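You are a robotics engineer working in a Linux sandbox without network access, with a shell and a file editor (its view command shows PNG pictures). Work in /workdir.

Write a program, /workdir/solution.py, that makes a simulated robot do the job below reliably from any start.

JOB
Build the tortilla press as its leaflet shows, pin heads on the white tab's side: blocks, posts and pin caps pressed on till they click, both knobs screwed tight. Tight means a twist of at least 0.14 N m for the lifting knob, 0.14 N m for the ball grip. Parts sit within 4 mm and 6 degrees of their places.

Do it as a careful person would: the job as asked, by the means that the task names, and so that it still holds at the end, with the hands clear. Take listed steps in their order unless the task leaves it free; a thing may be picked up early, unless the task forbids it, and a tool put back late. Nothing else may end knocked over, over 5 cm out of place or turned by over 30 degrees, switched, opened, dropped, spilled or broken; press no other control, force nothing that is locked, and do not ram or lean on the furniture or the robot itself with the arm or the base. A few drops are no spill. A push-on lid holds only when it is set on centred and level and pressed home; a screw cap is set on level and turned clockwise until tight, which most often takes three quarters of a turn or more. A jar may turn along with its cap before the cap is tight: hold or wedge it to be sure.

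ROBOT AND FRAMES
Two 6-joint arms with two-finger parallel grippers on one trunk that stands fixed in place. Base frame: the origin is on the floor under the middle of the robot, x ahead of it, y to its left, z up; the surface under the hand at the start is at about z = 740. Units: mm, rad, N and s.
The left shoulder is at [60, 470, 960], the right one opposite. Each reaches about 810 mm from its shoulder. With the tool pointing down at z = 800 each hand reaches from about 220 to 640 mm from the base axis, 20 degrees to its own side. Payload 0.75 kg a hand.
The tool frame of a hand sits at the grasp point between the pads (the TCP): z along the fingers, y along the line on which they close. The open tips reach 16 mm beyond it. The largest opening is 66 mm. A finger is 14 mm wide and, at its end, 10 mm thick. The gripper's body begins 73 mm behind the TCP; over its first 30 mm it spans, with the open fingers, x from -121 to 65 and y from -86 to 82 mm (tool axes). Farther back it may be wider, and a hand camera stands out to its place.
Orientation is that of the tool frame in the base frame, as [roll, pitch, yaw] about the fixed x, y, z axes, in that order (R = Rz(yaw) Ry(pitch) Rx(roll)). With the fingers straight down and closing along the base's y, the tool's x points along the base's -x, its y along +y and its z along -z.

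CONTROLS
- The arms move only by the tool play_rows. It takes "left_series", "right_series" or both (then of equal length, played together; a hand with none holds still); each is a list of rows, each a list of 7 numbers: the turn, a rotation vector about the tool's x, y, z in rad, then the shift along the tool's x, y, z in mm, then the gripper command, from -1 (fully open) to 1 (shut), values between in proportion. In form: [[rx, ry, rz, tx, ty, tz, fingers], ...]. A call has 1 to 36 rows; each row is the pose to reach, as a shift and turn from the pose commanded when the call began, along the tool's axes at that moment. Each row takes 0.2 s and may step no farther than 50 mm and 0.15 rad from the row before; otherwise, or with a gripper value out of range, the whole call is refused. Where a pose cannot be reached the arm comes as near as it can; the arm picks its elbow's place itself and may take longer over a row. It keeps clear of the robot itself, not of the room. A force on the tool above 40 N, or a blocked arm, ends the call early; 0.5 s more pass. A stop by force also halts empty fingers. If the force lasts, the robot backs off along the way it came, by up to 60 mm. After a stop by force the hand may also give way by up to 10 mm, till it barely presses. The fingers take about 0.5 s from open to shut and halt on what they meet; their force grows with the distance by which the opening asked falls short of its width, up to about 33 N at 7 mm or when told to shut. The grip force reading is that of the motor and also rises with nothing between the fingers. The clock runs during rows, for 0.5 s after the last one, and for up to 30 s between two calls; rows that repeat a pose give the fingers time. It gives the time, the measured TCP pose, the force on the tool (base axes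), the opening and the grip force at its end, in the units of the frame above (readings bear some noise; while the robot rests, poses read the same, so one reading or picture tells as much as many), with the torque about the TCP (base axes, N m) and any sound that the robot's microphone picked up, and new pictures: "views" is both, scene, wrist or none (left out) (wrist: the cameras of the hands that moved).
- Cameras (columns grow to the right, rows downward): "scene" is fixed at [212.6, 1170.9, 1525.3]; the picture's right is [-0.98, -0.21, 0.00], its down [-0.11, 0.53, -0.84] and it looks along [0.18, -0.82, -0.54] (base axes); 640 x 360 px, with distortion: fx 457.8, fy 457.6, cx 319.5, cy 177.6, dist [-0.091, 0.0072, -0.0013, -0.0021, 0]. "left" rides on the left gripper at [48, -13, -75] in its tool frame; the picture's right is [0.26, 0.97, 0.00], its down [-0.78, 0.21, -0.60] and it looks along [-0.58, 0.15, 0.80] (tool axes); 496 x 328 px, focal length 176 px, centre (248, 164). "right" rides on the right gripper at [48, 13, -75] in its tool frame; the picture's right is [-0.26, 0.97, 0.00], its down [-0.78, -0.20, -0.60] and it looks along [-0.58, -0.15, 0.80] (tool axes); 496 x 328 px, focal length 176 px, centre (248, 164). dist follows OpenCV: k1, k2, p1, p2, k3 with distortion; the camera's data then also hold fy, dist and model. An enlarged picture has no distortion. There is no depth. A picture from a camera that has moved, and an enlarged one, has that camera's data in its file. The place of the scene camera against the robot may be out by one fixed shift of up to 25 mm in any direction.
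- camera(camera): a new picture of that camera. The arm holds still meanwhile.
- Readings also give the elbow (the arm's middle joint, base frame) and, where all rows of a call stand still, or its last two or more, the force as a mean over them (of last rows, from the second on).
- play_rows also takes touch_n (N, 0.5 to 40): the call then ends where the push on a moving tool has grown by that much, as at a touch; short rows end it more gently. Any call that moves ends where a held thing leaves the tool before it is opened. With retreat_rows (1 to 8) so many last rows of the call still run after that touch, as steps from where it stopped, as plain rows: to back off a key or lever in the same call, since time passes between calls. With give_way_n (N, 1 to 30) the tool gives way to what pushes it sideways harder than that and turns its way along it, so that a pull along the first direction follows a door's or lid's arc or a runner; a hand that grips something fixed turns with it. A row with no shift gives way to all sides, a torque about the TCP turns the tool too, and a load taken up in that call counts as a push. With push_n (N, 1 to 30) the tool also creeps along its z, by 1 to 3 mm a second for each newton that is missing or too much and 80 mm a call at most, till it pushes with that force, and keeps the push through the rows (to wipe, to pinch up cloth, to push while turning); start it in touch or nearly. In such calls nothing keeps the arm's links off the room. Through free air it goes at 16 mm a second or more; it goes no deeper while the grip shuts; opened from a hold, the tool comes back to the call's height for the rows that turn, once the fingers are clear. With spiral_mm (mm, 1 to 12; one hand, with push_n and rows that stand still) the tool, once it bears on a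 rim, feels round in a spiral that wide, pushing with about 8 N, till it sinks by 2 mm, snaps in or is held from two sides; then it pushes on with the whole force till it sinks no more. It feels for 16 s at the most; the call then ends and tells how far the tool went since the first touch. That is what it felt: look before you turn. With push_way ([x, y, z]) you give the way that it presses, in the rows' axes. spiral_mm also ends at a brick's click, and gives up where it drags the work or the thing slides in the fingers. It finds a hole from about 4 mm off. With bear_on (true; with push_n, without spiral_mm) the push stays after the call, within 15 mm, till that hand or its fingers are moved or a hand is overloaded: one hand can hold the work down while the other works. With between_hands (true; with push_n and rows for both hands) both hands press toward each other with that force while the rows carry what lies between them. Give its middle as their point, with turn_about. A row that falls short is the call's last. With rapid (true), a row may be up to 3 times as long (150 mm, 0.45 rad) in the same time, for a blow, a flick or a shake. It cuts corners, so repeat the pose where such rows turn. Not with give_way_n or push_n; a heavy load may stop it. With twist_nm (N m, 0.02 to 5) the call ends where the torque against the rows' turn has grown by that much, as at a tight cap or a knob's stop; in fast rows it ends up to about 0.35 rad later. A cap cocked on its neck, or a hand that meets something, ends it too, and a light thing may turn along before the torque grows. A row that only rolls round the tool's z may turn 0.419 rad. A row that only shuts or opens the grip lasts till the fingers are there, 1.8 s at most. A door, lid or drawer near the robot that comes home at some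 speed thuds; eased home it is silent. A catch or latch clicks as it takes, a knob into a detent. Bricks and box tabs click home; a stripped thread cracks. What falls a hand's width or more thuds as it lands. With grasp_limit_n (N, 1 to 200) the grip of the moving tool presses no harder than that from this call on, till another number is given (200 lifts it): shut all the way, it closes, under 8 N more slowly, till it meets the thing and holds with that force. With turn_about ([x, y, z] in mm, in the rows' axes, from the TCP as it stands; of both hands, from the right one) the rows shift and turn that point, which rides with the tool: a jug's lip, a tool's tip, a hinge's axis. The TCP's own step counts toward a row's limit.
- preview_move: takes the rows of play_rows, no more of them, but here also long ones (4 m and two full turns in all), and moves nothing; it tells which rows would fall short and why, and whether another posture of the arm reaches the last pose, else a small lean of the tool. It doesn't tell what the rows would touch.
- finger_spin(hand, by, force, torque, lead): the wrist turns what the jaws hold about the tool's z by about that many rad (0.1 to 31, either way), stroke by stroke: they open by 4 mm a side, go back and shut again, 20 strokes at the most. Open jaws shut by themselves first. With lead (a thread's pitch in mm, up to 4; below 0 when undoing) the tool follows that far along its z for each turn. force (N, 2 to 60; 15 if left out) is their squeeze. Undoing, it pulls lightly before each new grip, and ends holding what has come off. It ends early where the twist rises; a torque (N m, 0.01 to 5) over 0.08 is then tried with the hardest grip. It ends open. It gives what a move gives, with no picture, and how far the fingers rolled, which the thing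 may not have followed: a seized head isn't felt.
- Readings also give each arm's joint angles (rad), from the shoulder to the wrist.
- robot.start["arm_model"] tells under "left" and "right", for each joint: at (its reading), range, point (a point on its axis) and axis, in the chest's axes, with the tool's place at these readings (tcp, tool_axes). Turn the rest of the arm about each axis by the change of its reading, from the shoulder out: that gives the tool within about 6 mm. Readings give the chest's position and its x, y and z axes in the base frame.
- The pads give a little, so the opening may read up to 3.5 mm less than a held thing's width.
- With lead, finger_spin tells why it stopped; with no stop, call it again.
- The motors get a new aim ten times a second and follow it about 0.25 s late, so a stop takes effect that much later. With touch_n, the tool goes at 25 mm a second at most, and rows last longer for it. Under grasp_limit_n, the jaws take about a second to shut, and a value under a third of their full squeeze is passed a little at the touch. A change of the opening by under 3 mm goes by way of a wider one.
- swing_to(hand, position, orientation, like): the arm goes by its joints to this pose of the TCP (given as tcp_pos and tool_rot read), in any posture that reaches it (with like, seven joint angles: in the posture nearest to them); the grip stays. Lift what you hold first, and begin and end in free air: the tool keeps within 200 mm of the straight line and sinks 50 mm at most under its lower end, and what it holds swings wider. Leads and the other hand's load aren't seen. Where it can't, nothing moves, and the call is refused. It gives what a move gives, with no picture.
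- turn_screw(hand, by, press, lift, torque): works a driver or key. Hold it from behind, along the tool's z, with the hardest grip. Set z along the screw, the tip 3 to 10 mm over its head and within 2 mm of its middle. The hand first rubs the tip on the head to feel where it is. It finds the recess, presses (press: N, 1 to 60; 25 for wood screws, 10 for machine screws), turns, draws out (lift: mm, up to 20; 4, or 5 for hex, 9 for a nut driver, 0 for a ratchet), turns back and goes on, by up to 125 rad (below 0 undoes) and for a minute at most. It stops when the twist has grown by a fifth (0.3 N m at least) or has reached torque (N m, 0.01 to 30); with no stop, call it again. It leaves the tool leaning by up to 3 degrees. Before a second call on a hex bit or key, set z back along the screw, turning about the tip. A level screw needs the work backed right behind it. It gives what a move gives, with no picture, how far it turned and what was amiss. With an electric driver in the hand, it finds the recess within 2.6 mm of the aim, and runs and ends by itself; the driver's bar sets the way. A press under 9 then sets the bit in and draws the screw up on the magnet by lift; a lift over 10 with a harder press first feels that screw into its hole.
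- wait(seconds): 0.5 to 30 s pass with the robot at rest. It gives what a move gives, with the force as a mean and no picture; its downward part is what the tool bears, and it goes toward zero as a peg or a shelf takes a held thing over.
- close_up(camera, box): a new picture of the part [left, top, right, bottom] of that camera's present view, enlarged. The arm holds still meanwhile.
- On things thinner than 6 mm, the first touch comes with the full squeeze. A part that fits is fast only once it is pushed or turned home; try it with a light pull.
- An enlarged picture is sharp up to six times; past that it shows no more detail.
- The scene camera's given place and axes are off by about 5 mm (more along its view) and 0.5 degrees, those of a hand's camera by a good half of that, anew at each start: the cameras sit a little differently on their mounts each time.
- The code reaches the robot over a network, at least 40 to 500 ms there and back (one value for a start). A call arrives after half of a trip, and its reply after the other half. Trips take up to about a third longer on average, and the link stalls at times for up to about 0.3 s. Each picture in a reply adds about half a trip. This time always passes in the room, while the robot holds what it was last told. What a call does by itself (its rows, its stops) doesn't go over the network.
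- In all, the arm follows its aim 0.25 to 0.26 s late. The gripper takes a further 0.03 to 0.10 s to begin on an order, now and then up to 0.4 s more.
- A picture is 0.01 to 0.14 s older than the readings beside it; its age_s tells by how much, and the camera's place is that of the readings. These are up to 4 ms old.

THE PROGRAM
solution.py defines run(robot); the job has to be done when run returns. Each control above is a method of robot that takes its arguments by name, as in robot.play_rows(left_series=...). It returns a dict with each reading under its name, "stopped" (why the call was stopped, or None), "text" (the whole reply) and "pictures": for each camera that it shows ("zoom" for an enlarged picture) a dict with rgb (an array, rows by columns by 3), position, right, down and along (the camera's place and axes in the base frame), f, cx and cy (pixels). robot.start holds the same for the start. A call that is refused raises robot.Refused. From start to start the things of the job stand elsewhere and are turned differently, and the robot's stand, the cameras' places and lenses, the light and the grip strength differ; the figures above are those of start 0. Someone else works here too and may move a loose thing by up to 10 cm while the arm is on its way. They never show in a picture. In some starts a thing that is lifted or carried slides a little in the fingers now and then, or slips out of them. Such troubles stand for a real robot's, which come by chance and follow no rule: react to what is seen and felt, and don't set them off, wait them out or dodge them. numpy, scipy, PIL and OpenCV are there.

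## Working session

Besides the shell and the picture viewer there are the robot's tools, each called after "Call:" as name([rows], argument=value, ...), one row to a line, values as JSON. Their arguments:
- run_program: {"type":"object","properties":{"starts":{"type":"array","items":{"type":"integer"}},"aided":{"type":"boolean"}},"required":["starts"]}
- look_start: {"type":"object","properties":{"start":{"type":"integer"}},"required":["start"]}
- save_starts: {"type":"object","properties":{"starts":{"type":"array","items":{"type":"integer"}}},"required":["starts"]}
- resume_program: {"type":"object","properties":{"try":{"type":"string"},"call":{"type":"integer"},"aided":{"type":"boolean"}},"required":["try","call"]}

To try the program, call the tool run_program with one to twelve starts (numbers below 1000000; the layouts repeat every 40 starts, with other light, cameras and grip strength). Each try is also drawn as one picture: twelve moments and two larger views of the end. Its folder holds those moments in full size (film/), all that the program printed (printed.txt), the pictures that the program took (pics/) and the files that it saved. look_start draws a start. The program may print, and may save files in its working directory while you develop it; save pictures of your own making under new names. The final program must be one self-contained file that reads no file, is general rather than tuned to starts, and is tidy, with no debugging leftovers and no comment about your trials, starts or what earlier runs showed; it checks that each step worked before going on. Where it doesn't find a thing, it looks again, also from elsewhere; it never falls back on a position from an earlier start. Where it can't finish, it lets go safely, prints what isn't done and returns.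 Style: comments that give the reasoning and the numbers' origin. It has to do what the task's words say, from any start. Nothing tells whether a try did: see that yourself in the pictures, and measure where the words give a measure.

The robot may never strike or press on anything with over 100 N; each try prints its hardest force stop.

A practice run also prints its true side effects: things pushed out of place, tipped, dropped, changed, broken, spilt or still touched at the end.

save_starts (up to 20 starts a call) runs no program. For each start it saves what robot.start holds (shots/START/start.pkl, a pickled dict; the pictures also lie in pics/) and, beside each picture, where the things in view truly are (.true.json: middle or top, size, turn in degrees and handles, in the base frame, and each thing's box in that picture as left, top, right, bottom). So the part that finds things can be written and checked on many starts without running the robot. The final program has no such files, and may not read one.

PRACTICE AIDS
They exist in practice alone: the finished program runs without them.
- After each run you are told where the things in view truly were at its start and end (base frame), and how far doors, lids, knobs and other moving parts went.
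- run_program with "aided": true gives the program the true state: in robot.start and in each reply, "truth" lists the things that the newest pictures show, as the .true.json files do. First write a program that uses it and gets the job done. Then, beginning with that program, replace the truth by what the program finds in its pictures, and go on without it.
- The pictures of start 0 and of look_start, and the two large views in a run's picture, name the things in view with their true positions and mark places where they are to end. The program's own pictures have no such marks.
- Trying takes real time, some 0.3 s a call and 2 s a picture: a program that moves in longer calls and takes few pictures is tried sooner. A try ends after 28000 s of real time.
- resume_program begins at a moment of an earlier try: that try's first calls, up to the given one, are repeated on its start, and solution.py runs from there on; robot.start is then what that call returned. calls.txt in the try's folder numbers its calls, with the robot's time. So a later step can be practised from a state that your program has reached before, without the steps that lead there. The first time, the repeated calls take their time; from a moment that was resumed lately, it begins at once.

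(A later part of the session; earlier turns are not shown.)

```bash
cd /workdir; cat src/h_skills.py
```

```text
# ----------------------------------------------------------------------------------------------
# Handling the parts
# ----------------------------------------------------------------------------------------------
class Fitting:
    """A held part on its way into a seat on a host. It meets the host lead_in mm before it is home,
    with its nose (a point of its own). inward is the way in, in the seat's axes."""

    def __init__(self, arm, host, seat, lead_in, nose=(0, 0, 0), inward=-Z):
        self.arm, self.part, self.host, self.seat = arm, arm.held, host, seat
        self.lead_in, self.own_nose, self.inward, self.aside = lead_in, np.array(nose, float), inward, np.zeros(2)
        arm.fitting = self

    @property
    def way(self):
        return (self.host.pose @ self.seat)[:3, :3] @ self.inward

    @property
    def nose(self):
        return apply(self.part.place.value, self.own_nose)

    def tool(self, short):
        return self.host.pose @ self.seat @ shift(*(np.r_[self.aside, 0] - short * self.inward)) @ inv(self.part.place.value)

    def miss(self):
        return apply(inv(self.host.pose @ self.seat) @ self.part.pose, self.own_nose) - self.own_nose

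    def short(self):
        return -self.miss() @ self.inward


def lay(part, seat):
    """A part lies level at its seat's height, and has shifted and turned there by an unknown bit."""
    off = inv(seat) @ part.place.value
    part.place.reset(seat @ frame(rot(yaw_of(off) * Z), (*off[:2, 3], 0)), spread_of([2, 2, 0.2], [0.1, 0.1, 1.5]))


class Hands:
    def __init__(self, world):
        self.world, self.planner = world, Planner(world)

    def go(self, arm, goal, alone=True):
        if alone:
            self.world.park(self.world.other(arm))
        self.world.travel(arm, goal)

    def rise(self, arm, height=50):
        arm.glide(arm.raised(arm.pose, arm.pose[2, 3] + height))

    def spot(self, arm, part):
        if not self.world.see(arm, part):
            raise Trouble(f"the {part.kind} is not where it was", lost=part)

    # Taking and leaving
    def straddle(self, part, take):
        """Brings the open fingers down round a part. Gives the tool's pose in the part's frame."""
        arm, grip = take.arm, take.grip
        hold = inv(part.pose) @ take.pose @ grip.pose
        arm.opening = grip.opening
        self.go(arm, moved(part.pose @ hold, 55 * Z))
        if part.holder:
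            self.see_work(arm, part.holder)
        self.spot(arm, part)
        # The fingertips wait above all that they might brush while the hand is lined up.
        narrow, obstacles = hand(round(max(grip.width - 12, 0))), self.world.obstacles()
        clear = next((lift for lift in range(15, 55, 4)
                      if gap_between(narrow, moved(part.pose @ hold, lift * Z), obstacles, 5) >= 5), 55)
        arm.close_in(moved(part.pose @ hold, clear * Z), -Z, 3.0)
        self.spot(arm, part)
        arm.close_in(moved(part.pose @ hold, clear * Z), -Z, 1.2)
        arm.glide(part.pose @ hold)
        return hold

    def grasp(self, part, take):
        """Shuts the fingers on a part where it stands."""
        arm, grip, hold = take.arm, take.grip, self.straddle(part, take)
        arm.set_fingers(0, grasp_limit_n=200)
        if not -4.5 < arm.gap - grip.width < 2:
            raise Trouble(f"the fingers missed the {part.kind}", lost=part)
        arm.held, arm.hold, arm.taken_from = part, hold @ inv(grip.pose) @ grip.square.pose, part.holder
        part.ride_on(arm)
        if grip is not grip.square:
            part.place.reset(inv(arm.hold), carried(spread_of(2, 2), inv(arm.hold @ shift(z=PINCH))))
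        # The pads centre the part and square it to their faces.
        at_pads = arm.hold @ shift(z=PINCH)
        part.place.loosen(carried(spread_of([0.7, 3, 0.5], [5, 2, 8]), inv(at_pads)))
        pose, rates = part.place.value @ at_pads, carry(at_pads) @ part.place.rates
        self.world.belief.observe(rates[[1, 3, 5]], own_difference(pose, shift(z=PINCH))[[1, 3, 5]], [0.3, 0.8 * DEG, 0.8 * DEG])

    def pick(self, part, take):
        self.grasp(part, take)
        take.arm.load = part
        self.rise(take.arm, 30)
        self.check_load(take.arm)

    def see_load(self, arm):
        """Parts slide along the pads and swing between them, now and then by much."""
        world, part, pads = self.world, arm.held, shift(z=PINCH)

        def slack(shifts, degrees):
            return carried(spread_of([shifts, 0.1, shifts], [0.2, degrees, 0.2]), inv(pads) @ part.place.value)

        for shifts, degrees in ((0.5, 1.5), (4, 10)):
            part.place.loosen(slack(shifts, degrees))
            if world.see(arm, part):
                return True
        down = -arm.pose[2, :3] * [1, 0, 1]
        places = [shift(*drop * down) @ pads @ turn(degrees * DEG * Y) @ inv(pads) @ inv(arm.hold)
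                  for drop in (0, 10, 22) for degrees in (0, 25, -25, 55, -55, 85, -85)]
        picture = arm.shoot(np.vstack([apply(arm.pose @ place, part.shape.corners) for place in places]), 5)
        guesses = [(arm.pose @ place, slack(4, 10) + spread_of(0.5, 0.3)) for place in places]
        _, fit = world.best_of(arm, part, part.shape, picture, guesses)
        if fit.support < least_support(part.kind):
            return False
        part.place.reset(arm.mount.value @ fit.pose, spread_of(1, 2))
        return world.see(arm, part)

    def check_load(self, arm):
        if not self.see_load(arm):
            raise Trouble(f"the {arm.held.kind} can't be seen in the fingers")
        slip = own_difference(shift(z=PINCH), arm.held.place.value @ arm.hold @ shift(z=PINCH))
        if np.linalg.norm(slip[:3]) > 9 or abs(slip[4]) > 15 * DEG:
            raise Trouble(f"the {arm.held.kind} has slid in the fingers")

    def let_go(self, arm, holder=None, room=8):
        arm.held.ride_on(holder)
        arm.held = arm.load = None
        arm.set_fingers(arm.gap + room)

    def fetch(self, part, host, puts):
        """Gets a part into a hand that can do one of these puts. Gives the hand, and the seat on
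        the host as the part is turned."""
        seats = [inv(host.pose) @ put.pose for put in puts]
        for stops in range(6):
            cost, take, put, direct = self.planner.plan(part, puts, RELAY * (1 + stops))
            if np.isinf(cost):
                raise Trouble(f"no hand can take the {part.kind} to its place")
            alike = inv(take.pose) @ part.pose
            self.pick(part, take)
            if direct:
                return take.arm, seats[puts.index(put)] @ alike
            self.set_down(take.arm, put.pose @ alike)
        raise Trouble(f"the {part.kind} didn't get to the right hand")

    def set_down(self, arm, goal):
        part, planned = arm.load, arm.load.place.value

        def tool(above):
            return moved(goal, above * Z) @ inv(part.place.value)

        self.go(arm, tool(25))
        self.see_load(arm)
        if np.linalg.norm(own_difference(inv(planned), inv(part.place.value)) * [1, 1, 1, 40, 40, 40]) > 10:
            raise Trouble(f"the {part.kind} has slid in the fingers")
        arm.close_in(tool(8), -Z, 3.0)
        arm.glide(tool(-1), 25)
        self.let_go(arm, room=12)
        self.rise(arm, 55)
        part.place.reset(moved(goal, (part.pose - goal)[:3, 3] * [1, 1, 0]), 0 * np.eye(6))
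        part.loosen([4, 4, 1], [1, 1, 4])
        self.spot(arm, part)

    def move_aside(self, part, shun):
        take = cheapest(self.planner.takes(part))
        if take.arm is None:
            raise Trouble(f"no hand can take the {part.kind} out of the way")
        self.pick(part, take)
        self.set_down(take.arm, self.planner.aside(take.arm, shun))

    def withdraw(self, arm):
        """After some trouble: takes a load back out of its seat, lets go of anything else, and rises."""
        fitting = arm.fitting
        if arm.load:
            if fitting and fitting.part is arm.load and np.linalg.norm(fitting.miss()) < fitting.lead_in + 10:
                arm.glide(moved(arm.pose, min(fitting.short() - fitting.lead_in - 10, 0) * fitting.way), 30)
        elif arm.held:
            self.let_go(arm, arm.taken_from)
        elif arm.opening < arm.gap - EMPTY:
            arm.set_fingers(arm.gap + 8)
        arm.fitting = None
        if arm.pose[2, 3] < TABLE + 150:
            self.rise(arm, 25 if arm.load else 60)

    # Fitting
    def see_work(self, arm, host, touched=False):
        """The press slides under 3 N, so after a touch it may stand anywhere near its old place."""
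        if host.holder:
            self.see_work(arm, host.holder, touched)
        for shifts, degrees in ((1.5, 0.7) if touched else (0, 0), (5, 2.5), (12, 6))[:2 if host.holder else 3]:
            host.loosen([shifts, shifts, 0], [0, 0, degrees])
            # The load may hide nearly all of it.
            if self.world.see(arm, host) or self.world.in_sight(arm, host) < 100:
                return
        raise Trouble(f"the {host.kind} is not where it was", lost=host)

    def look_at(self, fitting, touched=False):
        self.see_work(fitting.arm, fitting.host, touched)
        self.check_load(fitting.arm)

    def line_up(self, fitting, above=25):
        """Carries the load to the mouth of its seat, looking at both on the way."""
        self.go(fitting.arm, moved(fitting.tool(fitting.lead_in + 8), above * Z))
        self.look_at(fitting)
        fitting.arm.close_in(fitting.tool(fitting.lead_in + 8), fitting.way, 2.5)
        self.look_at(fitting)

    def enter(self, fitting, depth, play=(1.2, 1.2)):
        """Tries the mouth till the load goes some mm in. It fits within play mm to either side of
        a place that is known to about 1 mm. Each miss makes the places round it less likely."""
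        arm, start = fitting.arm, fitting.aside
        places = np.array(list(itertools.product(np.arange(-3.5, 3.6, 0.5), repeat=2)))

        def fits(place):
            return np.exp(-0.5 * (((places - place) / play) ** 2).sum(1))

        def inside():
            return fitting.short() < fitting.lead_in - depth / 2

        odds = 1 / (1 + (places ** 2).sum(1) / 3) ** 2.5
        for _ in range(12):
            fitting.aside = start + max(places, key=lambda place: odds @ fits(place))
            arm.close_in(fitting.tool(fitting.lead_in + 3), fitting.way, 0.9, fitting.nose, tries=4)
            for more in (0, 1):
                arm.glide(fitting.tool(fitting.lead_in - depth - more), 20)
                if inside():
                    break
            tried = fitting.miss()[:2] - start
            self.see_work(arm, fitting.host, touched=True)
            # A pin is best seen while its tip is free.
            if fitting.part.kind not in PIN_LENGTH:
                self.check_load(arm)
            if inside():
                fitting.aside = (fitting.aside + start + tried) / 2
                return
            odds *= 1 - 0.85 * fits(tried)
            arm.glide(fitting.tool(fitting.lead_in + 5))
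            self.look_at(fitting)
        raise Trouble(f"the {fitting.part.kind} doesn't go in")

    def true_up(self, fitting, within=(0.9, 0.9)):
        """Slides a part that lies in its seat to the middle of its play."""
        fitting.aside = np.zeros(2)
        for _ in range(5):
            fitting.arm.glide(fitting.tool(-1.5), 20)
            self.look_at(fitting, touched=True)
            if (np.abs(fitting.miss()[:2]) < within).all():
                return
            fitting.aside = np.clip(fitting.aside - 0.6 * fitting.miss()[:2], -2.5, 2.5)

    def leave(self, fitting):
        """Lets go of a part that lies in its seat, and looks at it from above, past the open fingers."""
        arm, part = fitting.arm, fitting.part
        self.let_go(arm, fitting.host)
        lay(part, fitting.seat)
        self.rise(arm)
        arm.opening = OPEN
        self.rise(arm)
        self.see_work(arm, fitting.host, touched=True)
        self.spot(arm, part)

    def reach(self, prod, host, way, alone=True):
        """Brings the shut fingers to 5 mm before the place where a prod bears on a part of the
        host. Gives the poses of the tool for so many mm past that touch."""
        arm, tool = prod.arm, inv(host.pose) @ prod.pose @ prod.grip.pose

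        def past(distance):
            return host.pose @ moved(tool, distance * way)

        arm.opening = 0.0
        self.go(arm, moved(past(-12), 30 * Z), alone)
        self.see_work(arm, host)
        arm.close_in(past(-12), host.pose[:3, :3] @ way, 3.0)
        self.see_work(arm, host)
        arm.close_in(past(-5), host.pose[:3, :3] @ way, 1.5)
        return past

    def screw(self, part):
        """Turns a knob that stands on its stud clockwise till it is tight, stroke by stroke."""
        take, half = self.planner.stroke(part)
        arm, height = take.arm, part.place.value[2, 3] - STUDS[part.kind][2]
        hold = self.straddle(part, take)
        axis, middle, turned = (part.pose @ hold)[:3, 3], arm.command, 0.0

        def roll(opening, squeeze, angle, step, **options):
            """The first row lasts till the fingers are there."""
            arm.opening, start = opening, own_difference(middle, arm.command)[5]
            angles = np.linspace(start, angle, int(abs(angle - start) / step) + 2)
            arm.play([arm.command] * 2 + [middle @ turn(a * Z) for a in angles], grasp_limit_n=squeeze, **options)
            if not opening and abs(arm.gap - take.grip.width) > 4:
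                raise Trouble(f"the fingers missed the {part.kind}", lost=part)
            return own_difference(middle, Posture(arm, arm.q).tool)[5]

        def tighten():
            """Small steps with the hardest grip, for as long as the twist says that the knob is down."""
            twists = [0.0]
            for angle in np.arange(0.06 - half, half, 0.03):
                arm.opening = 0.0
                arm.play([arm.command] + [middle @ turn(angle * Z)] * 2, grasp_limit_n=200)
                twists.append(arm.twist)
                # Where the pads slip before that much, a long pull at nearly as much will do.
                if sum(twists[-2:]) / 2 >= TWIST or len(twists) > 12 and min(twists[-12:]) >= TWIST - 0.05:
                    return True
                if len(twists) > 4 and max(twists[-4:]) < 0.11:
                    return False
            return False

        # Running down, the grip is light, so that it slips before the thread can come to harm.
        resisted = False
        while turned < 2 * np.pi * (THREAD + 4) / PITCH:
            # The hand sinks with the knob, and is drawn back to the axis that friction takes it from.
            sunk = min(turned * PITCH / (2 * np.pi), max(height, 0))
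            roll(take.grip.width + 9, 200, -half, 0.4)
            middle = moved(middle, np.clip(0.5 * (axis - sunk * Z - arm.pose[:3, 3]), -1.5, 1.5))
            if resisted:
                resisted, turned = False, turned + 0.3
                if tighten():
                    arm.set_fingers(take.grip.width + 9)
                    return arm
            else:
                angle = roll(0.0, 240 / take.grip.width, half, 0.28, twist_nm=0.1)
                turned += angle + half
                resisted = arm.twist > 0.12 or angle < half - 0.15 or turned > 2 * np.pi * (height + 1) / PITCH
        raise Trouble(f"the {part.kind} doesn't get tight")


# 0.14 N m is asked for. The reading includes up to 0.07 N m of the wrist's friction.
TWIST = 0.26
```

```bash
cd /workdir; cat src/k_job.py
```

```text
# ----------------------------------------------------------------------------------------------
# The job, in the leaflet's order
# ----------------------------------------------------------------------------------------------
# Plate and lever: their seat, their hole, and the point that swings farthest about it.
HINGED = {"plate": (PLATE_SEAT, (-AXLE_X, 0, 0), (60, 0, 0)), "lever": (LEVER_SEAT, (LEVER_HOLE, 0, 0), (-100, 0, 0))}


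class Job:
    def __init__(self, robot):
        self.world = World(robot)
        self.hands, self.finder, self.link = Hands(self.world), Finder(self.world), self.world.link
        self.planner, self.base = self.hands.planner, self.finder.base
        # The parts that have clicked home, by their seat; pins that are home and knobs that are tight.
        self.uprights, self.caps, self.fast = {}, {}, set()
        self.surveyed, self.straight, self.upset, self.lost = False, False, False, []

    def to_do(self):
        """The steps that are not done yet: what each is called, its method and its arguments."""
        steps = [(self.surveyed, "find the parts", self.survey)]
        steps += [(k in self.uprights, f"press {kind} {k % 2 + 1} on", self.upright, k) for k, (kind, _) in enumerate(UPRIGHT_SEATS)]
        steps += [(self.fitted("disc"), "lay the disc in", self.disc),
                  (self.fitted("plate"), "lay the plate on", self.plate),
                  (self.fitted("long pin") in self.fast, "push the long pin in", self.pin, "long pin", "plate"),
                  (self.fitted("knob") in self.fast, "screw the lifting knob tight", self.knob, "knob", "plate"),
                  (self.fitted("lever"), "lay the lever between the posts", self.lever),
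                  (self.fitted("short pin") in self.fast, "push the short pin in", self.pin, "short pin", "lever")]
        steps += [(kind in self.caps, f"cap the {kind}", self.cap, kind) for kind in PIN_LENGTH]
        steps += [(self.fitted("ball") in self.fast, "screw the ball grip tight", self.knob, "ball", "lever"),
                  (self.straight and not self.clicks_short(), "set plate and lever straight", self.finish)]
        return [step for done, *step in steps if not done]

    def run(self):
        failures = collections.Counter()
        while self.to_do():
            name, step, *arguments = self.to_do()[0]
            if failures[name] >= 8:
                break
            try:
                if self.upset:
                    self.recover()
                elif self.clicks_short():
                    self.press_again()
                else:
                    step(*arguments)
            except Exception as trouble:
                print(f"{name}: {trouble}")
                failures[name] += 1
                self.upset, lost = True, getattr(trouble, "lost", None)
                self.lost += [lost] * (lost not in (None, *self.lost))

    def stand_clear(self):
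        for arm in sorted(self.world.arms, key=lambda arm: arm.pose[2, 3]):
            try:
                self.hands.withdraw(arm)
                if arm.load:
                    self.hands.set_down(arm, self.planner.aside(arm, []))
                self.world.park(arm)
            except Exception as trouble:
                print(f"clearing the {arm.side} hand: {trouble}")

    def survey(self):
        self.finder.survey()
        self.surveyed = True

    # Getting over troubles
    def recover(self):
        """Frees both hands and finds out where everything is now."""
        world, hands = self.world, self.hands
        for arm in world.arms:
            hands.withdraw(arm)
        for arm in world.arms:
            if arm.load:
                hands.see_load(arm)
                # What isn't where it was may be anywhere within 100 mm.
                hands.set_down(arm, self.planner.aside(arm, [(thing.middle, thing.shape.reach + 100) for thing in self.lost]))
        while self.lost:
            thing = self.lost[0]
            if thing in world.things and not self.look_again(thing):
                self.fast.discard(thing)
                self.finder.lose(thing)
            self.lost.pop(0)
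        if self.surveyed:
            self.finder.search(fallen=True)
            self.review()
        self.upset = False

    def look_again(self, thing):
        """Whether a thing shows near its old place from some other side. What was dropped may lie
        any way, and is searched for anew."""
        lowest = apply(thing.pose, thing.shape.corners)[:, 2].min()
        for heading in (0, 110, -110) if thing.holder or lowest < TABLE + 5 else ():
            arm = self.world.overlook(thing.middle, 130 + thing.shape.reach, self.world.arms, heading)
            thing.loosen([3, 3, 1], [0.5, 0.5, 3])
            if arm and thing.holder:
                self.hands.see_work(arm, thing.holder, touched=True)
            if arm and self.world.see(arm, thing):
                return True
            if not thing.holder:
                break
        return False

    def review(self):
        """Looks at the press from above, and at how plate and lever lie on it."""
        arm = self.world.overlook(self.base.middle + 30 * Z, 240, self.world.arms)
        if arm is None:
            raise Trouble("no camera gets above the press")
        self.hands.see_work(arm, self.base, touched=True)
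        for kind, (seat, *_) in HINGED.items():
            if self.fitted(kind):
                lay(self.fitted(kind), seat)
                self.hands.see_work(arm, self.fitted(kind))
        return arm

    def clicks_short(self):
        return self.link.snaps - self.link.pops < len(self.uprights) + len(self.caps)

    def mount(self):
        """Blocks and posts count as pieces of the base, and help to find it."""
        self.base.shape = SHAPES["base"]
        for part in self.uprights.values():
            self.base.shape = self.base.shape.joined(part.shape, part.place.value)

    def press_again(self):
        """Something has popped loose. The posts come first: a knock has most leverage on them."""
        hands, world = self.hands, self.world
        for k in sorted(self.uprights, reverse=True):
            part, seat, arm = self.uprights[k], self.uprights[k].place.value, self.review()
            self.uprights.pop(k)
            self.mount()
            part.place.reset(seat, spread_of([0.5, 0.5, 3], 2))
            if not world.see(arm, part) and world.in_sight(arm, part) > 120:
                world.things.append(part)
                raise Trouble(f"a {part.kind} has come off", lost=part)
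            part.place.reset(seat, 0 * np.eye(6))
            self.uprights[k] = part
            self.mount()
            prod = self.planner.prod(part, part.pose, world.arms)
            past = hands.reach(prod, self.base, -Z)
            for distance in (2, 6, 10, 14):
                if self.clicks_short():
                    prod.arm.glide(past(distance), 20)
            hands.rise(prod.arm)
            if not self.clicks_short():
                return
        # All four are down, so the sound was not theirs.
        print("something popped, but no block or post is loose")
        self.link.pops = self.link.snaps - len(self.uprights) - len(self.caps)

    # The parts
    def loose(self, kind):
        """The parts of a kind that are not on the press yet, the nearest first."""
        parts = [part for part in self.world.all(kind) if part.root is not self.base]
        return sorted(parts, key=lambda part: np.linalg.norm(part.middle - self.base.middle))

    def fitted(self, kind):
        return next((part for part in self.world.all(kind) if part.root is self.base), None)

    def bring(self, kind, host, seat):
        part = self.loose(kind)[0]
        return self.hands.fetch(part, host, self.planner.puts(part, host.pose @ seat, 40 * Z))

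    def offset(self, kind, point):
        """How far a point of the plate or the lever is from its place."""
        return apply(inv(HINGED[kind][0]) @ self.fitted(kind).place.value, point) - point

    # Steps 2 to 4, and 7
    def upright(self, k):
        hands, base, (kind, seat) = self.hands, self.base, UPRIGHT_SEATS[k]
        arm, seat = self.bring(kind, base, seat)
        fitting, before = Fitting(arm, base, seat, DOWEL), self.link.snaps
        hands.line_up(fitting)
        try:
            hands.enter(fitting, 6)
            for short in (0, -2, -4, -6, -9):
                if self.link.snaps == before:
                    arm.glide(fitting.tool(short), 20)
        finally:
            if self.link.snaps > before and arm.load:
                self.world.things.remove(fitting.part)
                self.uprights[k], fitting.part.holder, arm.held, arm.load = fitting.part, base, None, None
                fitting.part.place.reset(seat, 0 * np.eye(6))
                self.mount()
        if k not in self.uprights:
            raise Trouble(f"the {kind} doesn't click home")
        arm.set_fingers(arm.gap + 8)
        hands.rise(arm)

    def disc(self):
        hands, base = self.hands, self.base
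        arm, seat = self.bring("disc", base, DISC_SEAT)
        fitting = Fitting(arm, base, seat, 3)
        hands.line_up(fitting)
        arm.close_in(fitting.tool(7), fitting.way, 0.9, fitting.nose, tries=4)
        arm.glide(fitting.tool(-1), 20)
        # The recess is only 1.3 mm wider than the disc: rubbed round in it, the disc drops in.
        path = []
        for fitting.aside in [*ring(2.2, 8)[:, :2], np.zeros(2), np.zeros(2)]:
            path.append(arm.solve(fitting.tool(-1.5)))
        arm.follow(path)
        hands.leave(fitting)
        if np.linalg.norm(fitting.miss()[:2]) > 2.5:
            fitting.part.ride_on(None)
            raise Trouble("the disc is not in its recess")

    def plate(self):
        hands, base = self.hands, self.base
        arm, seat = self.bring("plate", base, PLATE_SEAT)
        # The plate's back edge is only 4 mm from the blocks, so it comes down farther from them.
        fitting = Fitting(arm, base, seat, 24, HINGED["plate"][1])
        fitting.aside = np.array([-14.0, 0])
        hands.line_up(fitting, 45)
        fitting.aside = np.array([-1.5, 0])
        hands.enter(fitting, 10, (3, 1))
        hands.true_up(fitting)
        hands.leave(fitting)

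    def lever(self):
        hands, base = self.hands, self.base
        arm, seat = self.bring("lever", base, LEVER_SEAT)
        fitting = Fitting(arm, base, seat, 25, HINGED["lever"][1])
        hands.line_up(fitting)
        hands.enter(fitting, 10, (3, 1))
        hands.true_up(fitting)
        hands.leave(fitting)

    def slide_true(self, kind, point, within):
        """Where a point of the plate or the lever is too far off along x or y, takes hold of the part
        where it lies, as near that point as may be, and slides it to its place."""
        part = self.fitted(kind)
        for _ in range(3):
            if (np.abs(self.offset(kind, point)[:2]) < within).all():
                return
            takes = self.planner.takes(part)
            if not takes:
                raise Trouble(f"no hand can take hold of the {kind}")
            take = min(takes, key=lambda take: take.cost - take.grip.cost / 2 + abs(take.grip.pose[0, 3] - point[0]) / 70)
            self.hands.grasp(part, take)
            fitting = Fitting(take.arm, self.base, HINGED[kind][0], 0, point)
            self.hands.true_up(fitting, 0.7 * np.array(within))
            self.hands.leave(fitting)

    # Steps 5 and 8
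    def pin(self, kind, hinged):
        if not self.fitted(kind):
            # The pin's tip is chamfered by 1.3 mm and has 0.85 mm of play in each hole.
            self.slide_true(hinged, HINGED[hinged][1], (1.3, 2))
            self.thread(kind, self.offset(hinged, HINGED[hinged][1])[0])
        self.push_home(self.fitted(kind))
        self.fast.add(self.fitted(kind))
        self.review()

    def thread(self, kind, offset):
        """Leads a pin through its three holes. Once its tip is in the last, a held pin binds, so it
        is let go 18 mm short of home. offset is how far the middle hole lies off along x."""
        hands, base, length, pin, stop = self.hands, self.base, PIN_LENGTH[kind], self.loose(kind)[0], 18
        puts = self.planner.puts(pin, base.pose @ PIN_SEATS[kind] @ shift(z=-stop), (stop - length - 8) * base.pose[:3, 1])
        arm, seat = hands.fetch(pin, base, puts)
        fitting = Fitting(arm, base, seat @ shift(z=stop), length, (0, 0, length), Z)
        hands.line_up(fitting)
        hands.enter(fitting, 8, (2, 2))
        aside, wiggles = fitting.aside, list(ring(1.8, 7, 0, 14 * np.pi / 3)[:, :2])
        middle = np.clip(offset, -0.8, 0.8) * seat[0, :2]
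        while fitting.short() > stop + 3:
            before = fitting.short()
            arm.glide(fitting.tool(max(before - 11, stop)), 20)
            hands.see_work(arm, base, touched=True)
            fitting.aside = (aside + middle) * fitting.short() / length
            if fitting.short() > max(before - 5, stop + 3):
                if not wiggles:
                    raise Trouble(f"the {kind} sticks")
                fitting.aside = fitting.aside + wiggles.pop()
                arm.glide(fitting.tool(fitting.short() + 4), 20)
        short = fitting.short()
        hands.let_go(arm, base, 6)
        fitting.part.place.reset(PIN_SEATS[kind] @ shift(0, 0.8, -short), spread_of([0.5, 0.3, 2], [0.4, 0.5, 0.1]))
        hands.rise(arm)

    def push_home(self, pin):
        hands, base, seat = self.hands, self.base, PIN_SEATS[pin.kind]
        for _ in range(4):
            short = -(inv(seat) @ pin.place.value)[2, 3]
            prod = self.planner.prod(pin, base.pose @ seat, self.world.arms)
            prod.pose = prod.pose @ shift(z=-short)
            arm, past = prod.arm, hands.reach(prod, base, Y)
            arm.glide(past(short + 1.5), 20)
            arm.glide(past(short - 12))
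            pin.place.reset(seat @ shift(0, 0.8, -1), spread_of([0.5, 0.3, 4], [0.4, 0.5, 0.1]))
            arm.opening = 50.0
            hands.rise(arm, 60)
            hands.see_work(arm, base, touched=True)
            if self.world.see(arm, pin) and (inv(seat) @ pin.place.value)[2, 3] > -2.5:
                return
        raise Trouble(f"the {pin.kind} doesn't go home")

    # Steps 6 and 10
    def knob(self, kind, hinged):
        hands, host, seat = self.hands, self.fitted(hinged), shift(*STUDS[kind])
        if not self.fitted(kind):
            if kind == "ball":
                self.slide_press()
            else:
                # Askew, the plate would leave the fingers no room beside the posts.
                self.slide_true(hinged, HINGED[hinged][2], (9, 3.5))
            arm, turned = self.bring(kind, host, seat)
            fitting = Fitting(arm, host, turned, STUD)
            hands.line_up(fitting)
            hands.enter(fitting, STUD - THREAD + 0.5)
            arm.glide(fitting.tool(THREAD - 1.5), 20)
            hands.let_go(arm, host, 9)
            fitting.part.place.reset(turned @ shift(z=THREAD), spread_of([0.4, 0.4, 1.5], [1.5, 1.5, 0.1]))
            hands.rise(arm)
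            host.loosen([1, 1, 0], [0, 0, 1])
        part = self.fitted(kind)
        # Its height tells how far it has been turned, should that have been broken off.
        part.place.reset(shift(*STUDS[kind][:2], part.place.value[2, 3]), spread_of([0.3, 0.3, 2.5], 0.1))
        try:
            arm = hands.screw(part)
        finally:
            host.loosen([2, 2, 0], [0, 0, 2])
        part.place.reset(seat @ shift(z=1), spread_of([0.3, 0.3, 2.5], 0.1))
        hands.rise(arm)
        hands.see_work(arm, host, touched=True)
        hands.spot(arm, part)
        if part.place.value[2, 3] > seat[2, 3] + 3:
            raise Trouble(f"the {kind} is stiff but not down")
        self.fast.add(part)
        self.review()

    # Step 9
    def slide_press(self):
        hands, base, plate = self.hands, self.base, self.fitted("plate")
        pins = [self.fitted(kind) for kind in PIN_LENGTH if kind not in self.caps]
        tasks = [Capping(self.planner, pin, cap) for pin, cap in zip(pins, self.loose("cap"))]
        plan = self.planner.slide(base, plate, tasks + [Crowning(self.planner, ball) for ball in self.loose("ball")])
        if plan is None:
            return
        take, way = plan
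        arm, rims = take.arm, np.vstack([apply(pose, PRESS_RIM[:, :3]) for pose in way])
        for ball in self.loose("ball"):
            if self.world.distances([ball])(rims).min() < 15:
                hands.move_aside(ball, [(pose[:3, 3], 170) for pose in way[::5]])
        hands.grasp(plate, take)
        carrying, path = inv(arm.pose) @ base.pose, []
        tools = [arm.pose] + [moved(pose @ inv(carrying), -Z) for pose in way[[12, -1]]]
        for start, goal in zip(tools, tools[1:]):
            path += arm.line(goal, 30, start=start)
        try:
            arm.follow(path)
        finally:
            carried_to = arm.pose @ carrying
            base.place.value = frame(rot(yaw_of(carried_to) * Z), np.r_[carried_to[:2, 3], base.pose[2, 3]])
            base.loosen([4, 4, 0], [0, 0, 3])
        fitting = Fitting(arm, base, PLATE_SEAT, 0, HINGED["plate"][2])
        hands.look_at(fitting)
        hands.leave(fitting)
        self.review()

    def cap(self, kind):
        hands, base, pin = self.hands, self.base, self.fitted(kind)
        self.slide_press()
        before, cap = self.link.snaps, self.loose("cap")[0]
        arm, seat = hands.fetch(cap, base, Capping(self.planner, pin, cap).puts(base.pose))
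        # The pin lies 0.8 mm under the holes' middle, and the cap goes 9 mm onto it.
        fitting = Fitting(arm, base, moved(seat, -0.8 * Z), 9)
        hands.line_up(fitting)
        prod = self.planner.prod(pin, base.pose @ PIN_SEATS[kind], [self.world.other(arm)], [(hand(21), fitting.tool(0))])
        backer, past = prod.arm, hands.reach(prod, base, Y, alone=False)
        try:
            backer.glide(past(0.5), 20)
            hands.enter(fitting, 5, (1.6, 1.6))
            # Both hands lean on the pin harder and harder. Till it clicks, the cap stands 4 mm farther
            # out; the hands share that, so that neither cap nor head bears on the wood.
            ahead = -1.0
            for force in (4, 7, 10, 13, 16, 19, 22, 25, 28):
                if self.link.snaps > before:
                    break
                self.link.play({arm: arm.leaning(fitting.tool(1), force * fitting.way),
                                backer: backer.leaning(past(ahead), -force * fitting.way, yielding=True)})
                ahead += np.clip(2.5 - fitting.short(), 0, 2)
            self.link.play({each: each.leaning(each.pose, 0 * X, yielding=True) for each in (arm, backer)})
        finally:
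            if self.link.snaps > before:
                self.caps[kind] = cap
                cap.holder, arm.held, arm.load = base, None, None
                cap.place.reset(fitting.seat, spread_of(0.7, 0.5))
                arm.set_fingers(arm.gap + 6)
            backer.glide(past(-14))
            hands.rise(backer)
        if kind not in self.caps:
            raise Trouble(f"the cap doesn't click onto the {kind}")
        hands.rise(arm)

    def finish(self):
        """Plate and lever can swing by some degrees on their pins. The lever lies on the plate, so
        it is set straight last."""
        for kind, (_, _, point) in HINGED.items():
            self.review()
            self.slide_true(kind, point, (9, 2))
        self.review()
        for kind in HINGED:
            if np.abs(self.offset(kind, (0, 0, 0))).max() > 3:
                raise Trouble(f"the {kind} doesn't stay straight")
        self.straight = True


def run(robot):
    job = Job(robot)
    try:
        job.run()
    finally:
        job.stand_clear()
    if job.link.cracked:
        print("Something cracked on the way.")
    print("Not done: " + "; ".join(name for name, *_ in job.to_do()) if job.to_do() else "The tortilla press is built.")
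```

```bash
cd /workdir; cat dev/harness.py; cat tr.sh; cat dev/ed.py dev/load.py dev/mock.py; ls runs/030_start2
```

```text
"""Development harness: loads src/ as module prog, traces it, and keeps checkpoints."""
import sys,os,types,time,pickle,glob,functools,traceback
sys.path[:0]=['/workdir/dev','/workdir']
import numpy as np, cv2, load
cv2.setNumThreads(1)
np.set_printoptions(precision=2,suppress=True,linewidth=220)
P=types.ModuleType('prog'); sys.modules['prog']=P; load.load(P.__dict__)
S=types.SimpleNamespace(n=0,clock=0,log=None,truth={},now=[],world=None,depth=0,fits=[],t0=time.time())
def log(*a):
    if S.log is None: S.log=open('trace.txt','w',buffering=1)
    print(f'{S.n:4d} {S.clock:6.1f} '+' '*S.depth+' '.join(str(x) for x in a),file=S.log)
class Proxy:
    def __init__(s,robot): s.r=robot; s.start=robot.start; s.Refused=robot.Refused; s.take(robot.start)
    def take(s,r):
        S.clock=r.get('clock',S.clock)
        if r.get('truth'):
            S.now=r['truth']
            held=[a.held.kind for a in S.world.arms if a.held] if S.world else []
            for t in r['truth']:
                key=t['name'],tuple(t['centre']); old=S.truth.get(key)
                if S.world and t['name'] in NAMES and NAMES[t['name']] not in held and (old is None and any(k[0]==key[0] for k in S.truth) or old and old['tilt']!=t['tilt']):
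                    log('   truth',NAMES[t['name']],t['centre'],t['yaw'],t['tilt'],t['foot_top_z'])
                S.truth[key]=t
    def __getattr__(s,name):
        f=getattr(s.r,name)
        def call(**k):
            S.n+=1; r=f(**k); s.take(r)
            extra=[l for l in r['text'].split('\n') if l and not l.startswith(('left_','right_','clock','chest','truth','left joints allow','right joints allow'))] if 'clock' in r else []
            if extra or name not in('play_rows','close_up'): log('  >',name,{a:b for a,b in k.items() if 'series' not in a},' | '.join(extra)[:400])
            return r
        return call
def overlay(pic,shape,poses,blockers):
    im=pic.rgb.copy()
    for pose,col in zip(poses,[(255,0,255),(0,255,0)]):
        o=P.Outline(pic,shape,pose,blockers,spacing=4 if col[0]==0 else 9,most=1500)
        for (u,v) in o.pixels: cv2.circle(im,(int(u*16),int(v*16)),10,col,-1,cv2.LINE_AA,4)
    return im
def kind_of(shape): return next((k for k,v in P.SHAPES.items() if v is shape),None) or next((t.kind for t in S.world.things if t.shape is shape),'fingers')
def trace_fits():
    enl=P.Arm.enlarge
    def enl2(self,*a,**k):
        p=enl(self,*a,**k); p.n=S.n; p.tint=self.tint; p.side=self.side; return p
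    P.Arm.enlarge=enl2
    init=P.Fit.__init__
    def init2(self,pictures,shape,guess,spread,blockers=(),*a,**k):
        init(self,pictures,shape,guess,spread,blockers,*a,**k); self.args=(pictures,shape,guess,spread,blockers); S.last=self
    P.Fit.__init__=init2
    def report(f,found,what):
        pics,shape,guess,spread,bl=f.args; kind=what.kind if what else 'fingers'; d=P.own_difference(guess,f.pose)
        log(f'fit {kind} {found} sup {f.support:.2f} sur {f.surprise:.1f} det {f.details:.2f} n {f.count} d {d[:3].round(1)} {(d[3:]/P.DEG).round(1)} sd {np.sqrt(np.diag(f.spread))[:3]} {(np.sqrt(np.diag(f.spread))[3:]/P.DEG).round(1)}')
        os.makedirs('ov',exist_ok=True)
        for p in pics: cv2.imwrite(f'ov/{p.n:04d}_{kind.replace(" ","")}.jpg',overlay(p,shape,[guess,f.pose],bl)[...,::-1])
        S.fits.append(dict(kind=kind,pics=[(p.n,p.tint,p.side) for p in pics],guess=guess,pose=f.pose,spread=spread,found=found,support=f.support,gap=[a.gap for a in S.world.arms if a.side==pics[0].side][0],bl=[(kind_of(s),T) for s,T in bl[:1]]+[(kind_of(s),T) for s,T in bl[1:] if kind_of(s)!='fingers']))
    for name in ('see','find_fingers','best_of'):
        def wrap(f,name):
            def g(self,*a,**k):
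                S.last=None; r=f(self,*a,**k); what=a[1] if len(a)>1 else None
                if name=='best_of': report(r[1],f'best {r[0]}/{len(a[4])}',what)
                elif S.last: report(S.last,'ok' if r else 'FAIL',what)
                return r
            return g
        setattr(P.World,name,wrap(getattr(P.World,name),name))
def short(x):
    if isinstance(x,P.Arm): return x.side
    if isinstance(x,P.Thing): return f'{x.kind}{x.place.slot.start//6}'
    if isinstance(x,np.ndarray) and x.shape==(4,4): return f'{x[:3,3].round(1)}z{x[:3,2].round(2)}'
    if isinstance(x,(float,np.floating)): return f'{x:.2f}'
    if isinstance(x,(list,tuple)): return '('+' '.join(short(v) for v in x[:4])+')'
    if isinstance(x,(int,str,bool,np.bool_,np.ndarray)) or x is None: return str(x)
    return type(x).__name__
def trace(cls,*names):
    for name in names:
        if not hasattr(cls,name): continue
        def wrap(f,name):
            def g(self,*a,**k):
                log(name,short(self) if isinstance(self,P.Arm) else '',*map(short,a),*[f'{x}={short(y)}' for x,y in k.items()]); S.depth+=1
                try: r=f(self,*a,**k)
                except Exception as e: log('!!',repr(e)[:200],'' if isinstance(e,P.Trouble) else traceback.format_exc(limit=-3)); raise
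                finally: S.depth-=1
                if r is not None and r is not True: log(' =',short(r))
                return r
            return g
        setattr(cls,name,wrap(getattr(cls,name),name))
def trace_close_in():
    f=P.Arm.close_in; m=P.Arm.miss
    def miss(self,*a):
        r=m(self,*a); S.misses.append(r); return r
    def g(self,goal,*a,**k):
        S.misses=[]; r=f(self,goal,*a,**k)
        log('close_in',self.side,short(goal),r,' '.join(f'{np.linalg.norm(np.cross(x[:3],a[0])):.1f}/{x[:3]@a[0]:.1f}/{np.linalg.norm(x[3:])/P.DEG:.1f}' for x in S.misses),S.misses[-1][:3].round(1) if S.misses else '','trim',(self.trims[self.ways,range(6)]*1000).round(0),'F',self.force); return r
    S.misses=[]; P.Arm.miss=miss; P.Arm.close_in=g
NAMES={'press base':'base','hinge block':'block','lever post':'post','pressing disc':'disc','top plate':'plate','press lever':'lever','long pin':'long pin','short pin':'short pin','pin cap':'cap','lifting knob':'knob','ball grip':'ball','pin rest':'rest'}
def true_pose(t):
    kind=NAMES[t['name']]; s=P.SHAPES[kind]; R=P.rot(t['yaw']*P.DEG*P.Z); c=np.array(t['centre'],float)
    if t['tilt']>45: R=R@P.rot(np.pi/2*P.X)
    lo=np.min([p.low for p in s.pieces],0); hi=np.max([p.high for p in s.pieces],0)
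    T=P.frame(R,c-R@((lo+hi)/2))
    if t['tilt']<3 and t['foot_top_z'][0]<742: T[2,3]=742 if kind=='base' else 740
    return kind,T
def cheat(J,start):
    """things from the saved truth of this start"""
    import json
    d={}; w,F=J.world,J.finder
    for c in ('scene','left','right'):
        for t in json.load(open(f'/workdir/shots/{start}/pics/000_{c}.true.json'))['things']: d[t['name'],tuple(t['centre'])]=t
    d.update(S.truth)
    for t in d.values():
        if t['name'] in NAMES and NAMES[t['name']] in P.KIT:
            kind,T=true_pose(t); thing=next(x for x in F.missing if x.kind==kind); F.missing.remove(thing); w.things.append(thing)
            thing.place.reset(T,P.carried(P.spread_of([2,2,.4],[.2,.2,2]),P.frame(T[:3,:3])))
    w.things+=F.riders; F.riders=[]; assert not F.missing,[x.kind for x in F.missing]
def start_no(): return int(os.getcwd().rsplit('start',1)[1].split('_')[0])
def finish():
    pickle.dump(S.fits,open('fits.pkl','wb')); pickle.dump(getattr(S,'moves',[]),open('moves.pkl','wb')); print('calls',S.n,'clock',S.clock,'real',round(time.time()-S.t0),'cpu',round(time.process_time()))
def checkpoint(obj,name=''):
    w=S.world; r=w.link.robot; rep=w.link.reply; w.link.robot=None; w.link.reply=None
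    pickle.dump(obj,open(f'ck_{S.n}.pkl','wb')); w.link.robot=r; w.link.reply=rep; log('== checkpoint',S.n,name)
def restore(robot,run,n):
    obj=pickle.load(open(f'/workdir/runs/{run}/ck_{n}.pkl','rb')); w=S.world=getattr(obj,'world',obj)
    w.link.robot=Proxy(robot); w.link.reply=robot.start; S.n=n; return obj
def snap(arm,name,points=None,margin=30):
    p=arm.shoot(points,margin); os.makedirs('ov',exist_ok=True); cv2.imwrite(f'ov/{S.n:04d}_{name}.jpg',p.rgb[...,::-1]); return p
def truth(*kinds):
    return [(NAMES[t['name']],t['centre'],t['yaw'],t['tilt'],t['foot_top_z'],{k:v for k,v in t.items() if k not in('name','centre','yaw','tilt','foot_top_z','size','box')}) for t in S.now if NAMES.get(t['name']) in kinds]
def state(arm):
    c=arm.angles(arm.command); f=arm.angles(arm.felt_command); r=arm.link.reply
    return f"F {arm.force.round(1)} inst {r[arm.side+'_wrist_force']} T {r[arm.side+'_torque']} cmd-q-sag {((c-arm.q-P.Posture(arm,arm.q).sag())*1000).round(0)} felt-cmd {((f-c)*1000).round(0)} gap {arm.gap}"
def off(f):
    return f'miss {f.miss().round(1)} turn {(P.own_difference(f.host.pose@f.seat,f.part.pose)[3:]/P.DEG).round(1)}'
def trace_all():
    trace_fits(); trace_close_in(); trace(P.World,'travel','overlook'); trace(P.Hands,'grasp','let_go','set_down','enter','line_up','true_up','reach','screw','withdraw'); trace(P.Job,'thread','push_home','slide_press','slide_true','recover','look_again','review','press_again')
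    trace(P.Finder,'search','lose'); trace(P.Planner,'stroke','slide')
    S.moves=[]; play=P.Arm.play
    def play2(self,poses,**k):
        q0=self.q; c=self.angles(np.array([self.command]+self.rows(poses))); r=play(self,poses,**k)
        S.moves.append(dict(n=S.n,side=self.side,q0=q0,q=self.q,cmd=c,load=self.load and self.load.kind,ok=r,opt=k,F=self.force,strain=self.strain,by=sys._getframe(1).f_code.co_name)); return r
    P.Arm.play=play2
    g=P.Arm.glide
    def glide(self,goal,*a,**k):
        r=g(self,goal,*a,**k); f=self.fitting
        log('glide',self.side,short(goal),'left',P.difference(self.pose,goal)[:3].round(1),'F',self.force,off(f) if f and f.part is self.held else ''); return r
    P.Arm.glide=glide
    lp=P.Link.play
    def lplay(self,moves,**k):
        r=lp(self,moves,**k); by=[x.name for x in traceback.extract_stack()]
        if len(moves)>1: log('both',[(a.side,a.force,a.pose[:3,3].round(1)) for a in moves],*[off(a.fitting) for a in moves if a.held])
        elif 'tighten' in by or 'roll' in by:
            a=next(iter(moves)); log('roll q6',round(a.q[5],3),'cmd',round(a.angles(a.command)[5],3),'twist',round(a.twist,2),'gap',a.gap,'z',a.pose[2,3].round(1),'F',a.force)
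        return r
    P.Link.play=lplay
    lv=P.Hands.leave
    def leave(self,f,*a,**k): lv(self,f,*a,**k); log('left',f.part.kind,off(f),truth(f.part.kind,'base'))
    P.Hands.leave=leave
    sf=P.Arm.set_fingers
    def set_fingers(self,o,*a,**k): sf(self,o,*a,**k); log('fingers',self.side,round(o,1),'gap',self.gap)
    P.Arm.set_fingers=set_fingers
    pl=P.Planner.plan
    def plan(self,part,*a,**k):
        t=time.process_time(); r0=pl(self,part,*a,**k); r=r0[1:]; lean=lambda h:round(np.arccos(min(1,-(h.pose@h.grip.pose)[2,2]))/P.DEG)
        if np.isinf(r0[0]): log('plan',short(part),'inf'); return r0
        log('plan',short(part),f'{r0[0]:.1f}',r[0].arm.side,'width',r[0].grip.width,'slant'*(r[0].grip is not r[0].grip.square),f'{r[0].cost:.1f}/{lean(r[0])} > {r[1].cost:.1f}/{lean(r[1])}',short(r[1].pose),r[2],f'cpu {time.process_time()-t:.1f}'); return r0
    P.Planner.plan=plan
    for name in ('survey','upright','disc','plate','pin','knob','lever','cap','finish'):
        def wrap(f,name):
            def g(self,*a):
                log('#### step',name,*a)
                try: f(self,*a)
                except Exception as e: log('#### TROUBLE',repr(e),' < '.join(f'{x.name}:{x.lineno}' for x in traceback.extract_tb(e.__traceback__)[::-1] if 'src' in x.filename)); raise
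                if name=='survey': log('corner',self.world.corner); errors()
            return g
        setattr(P.Job,name,wrap(getattr(P.Job,name),name))
    ji=P.Job.__init__
    def jinit(self,r): ji(self,r); S.job=self; S.world=self.world
    P.Job.__init__=jinit
    cf=P.Finder.confirm
    def confirm(self,arm,thing,*a):
        r=cf(self,arm,thing,*a)
        if r: log('FOUND',thing.kind,thing.middle.round(1),short(thing.pose),'yaw',round(P.yaw_of(thing.pose)/P.DEG,1))
        return r
    P.Finder.confirm=confirm
def errors():
    for t in S.world.things:
        c=[true_pose(x)[1] for x in S.truth.values() if NAMES.get(x['name'])==t.kind]
        if c and t.holder is None:
            T=min(c,key=lambda T:np.linalg.norm(T[:3,3]-t.pose[:3,3])); log('  error',t.kind,(t.pose[:3,3]-T[:3,3]).round(1),round(P.wrap(P.yaw_of(t.pose)-P.yaw_of(T),np.pi)/P.DEG,1))
#!/bin/bash
# compact trace: tr.sh run first last  (F=1: all fits)
awk -v a=${2:-0} -v b=${3:-99999} '$1>=a && $1<=b' runs/$1/trace.txt | { if [ -z "$F" ]; then grep -Ev "fit .* ok sup .* sur [0-2]\.|  = |pick |line_up|let_go|fetch |leave "; else cat; fi; } | sed -E 's/^ *([0-9]+) +[0-9.]+ /\1 /; s/ sd \[.*//; s/ trim \[[^]]*\]//; s/\]z\[[^]]*\]/]/g; s/ True//; s/ +/ /g; s/\[ /[/g; s/ \]/]/g; s/\. / /g; s/\.\]/]/g; s/\.0([],])/\1/g; s/, \{\}//g; s/, /,/g' | cut -c1-${W:-200}
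def sub(p,*pairs):
    p='/workdir/'+p; s=open(p).read()
    for a,b in zip(pairs[::2],pairs[1::2]):
        assert s.count(a)==1,(p,a,s.count(a)); s=s.replace(a,b)
    open(p,'w').write(s)
def cut(p,a,b,new):
    p='/workdir/'+p; s=open(p).read(); i=s.index(a); j=s.index(b,i+1) if b else len(s); open(p,'w').write(s[:i]+new+s[j:])
"""Loads the source sections into one namespace, as the built program has them."""
import glob,os
def source(upto='z'):
    return '\n\n'.join(open(f).read() for f in sorted(glob.glob('/workdir/src/*.py')) if os.path.basename(f)[0]<=upto)
def load(ns,upto='z'):
    for f in sorted(glob.glob('/workdir/src/*.py')):
        if os.path.basename(f)[0]<=upto: exec(compile(open(f).read(),f,'exec'),ns)
"""A kinematic stand-in for the robot, with perfect sight: finds slips of the pen and planning failures."""
import sys; sys.path.insert(0,'/workdir/dev')
from harness import *
from prog import *
from scipy.spatial.transform import Rotation
class Refused(Exception): pass
class Mock:
    Refused=Refused
    def __init__(s,n): s.start=pickle.load(open(f'/workdir/shots/{n}/start.pkl','rb')); s.r={k:v for k,v in s.start.items() if k!='pictures'}; s.cmd={}; s.done=set(); s.turned=0; s.width=0
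    def play_rows(s,**k):
        r=dict(s.r,text='',stopped=None)
        for a in S.world.arms:
            rows=k.get(a.side+'_series')
            if not rows: continue
            assert len(rows)<=36; R=np.array([[0]*6+[0]]+rows)
            T=[nudged(a.command,np.r_[x[3:6],x[:3]]) for x in R]
            for A,B in zip(T,T[1:]):
                d=own_difference(A,B); assert np.linalg.norm(d[:3])<=50 and (np.linalg.norm(d[3:])<=.15 or np.abs(d[:5]).max()<1e-4 and abs(d[5])<.419),d
            c=a.angles(T[-1]); q=c-a.sag(c); q=c-a.sag(q)-(2*a.ways-1)*Posture(a,q).friction(); t=Posture(a,q).tool
            for x in T:
                c=a.angles(x)
                if c[2]<.25 or abs(c[5])>3.1 or abs(c[3])>2.05 or c[4]>2.2: log('OUT OF REACH',a.side,x[:3,3],c); break
            r[a.side+'_tcp_pos']=t[:3,3]; r[a.side+'_tool_rot']=Rotation.from_matrix(t[:3,:3]).as_euler('xyz')
            names=[x.name for x in traceback.extract_stack()]
            r[a.side+'_finger_gap']=a.opening if a.opening else (S.take.grip.width-.5 if a.held or 'grasp' in names or 'screw' in names else 0)
            r[a.side+'_torque']=[0,0,0]; r[a.side+'_wrist_force']=[0,0,0]
            if 'screw' in names:
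                if 'twist_nm' in k: s.turned+=abs(R[-1][2])
                if s.turned>19: r[a.side+'_torque']=[0,0,.3]
            else: s.turned=0
            f=a.fitting
            if f and f.part not in s.done and a.held is f.part and (f.part.kind in('block','post') and f.short()<2 or sum('series' in x for x in k)==2): s.done.add(f.part); r['text']='heard: snap'
        r['clock']=s.r['clock']+.2*len(next(v for x,v in k.items() if 'series' in x))+.6; s.r=r; return r
    def close_up(s,camera,box): return dict(pictures=dict(zoom=s.start['pictures'][camera]),text='')
if __name__=='__main__':
    World.see=lambda *a,**k:True; World.find_fingers=lambda *a:True
    def survey(J): cheat(J,n); a=J.world.arms[1]; a.tint=table_tint(a.shoot().rgb); J.finder.find_corner(a); print('corner',J.world.corner,'base',J.base.pose[:2,3]); J.surveyed=True
    Job.survey=survey; trace_all()
    g=Hands.straddle
    def straddle(self,part,take): S.take=take; return g(self,part,take)
    Hands.straddle=straddle
    os.makedirs('/tmp/mock',exist_ok=True)
    for n in map(int,sys.argv[1:]):
        S.truth={}; S.world=None; S.n=0; S.log=open(f'/tmp/mock/{n}.txt','w',buffering=1); t=time.time()
        try: run(Proxy(Mock(n))); print(n,S.n,round(S.clock),'cpu',round(time.time()-t),flush=True)
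        except Exception: print(n); traceback.print_exc(limit=-5)
calls.txt
film
film.png
fits.pkl
moves.pkl
ov
pics
printed.txt
solution.py
trace.txt
```

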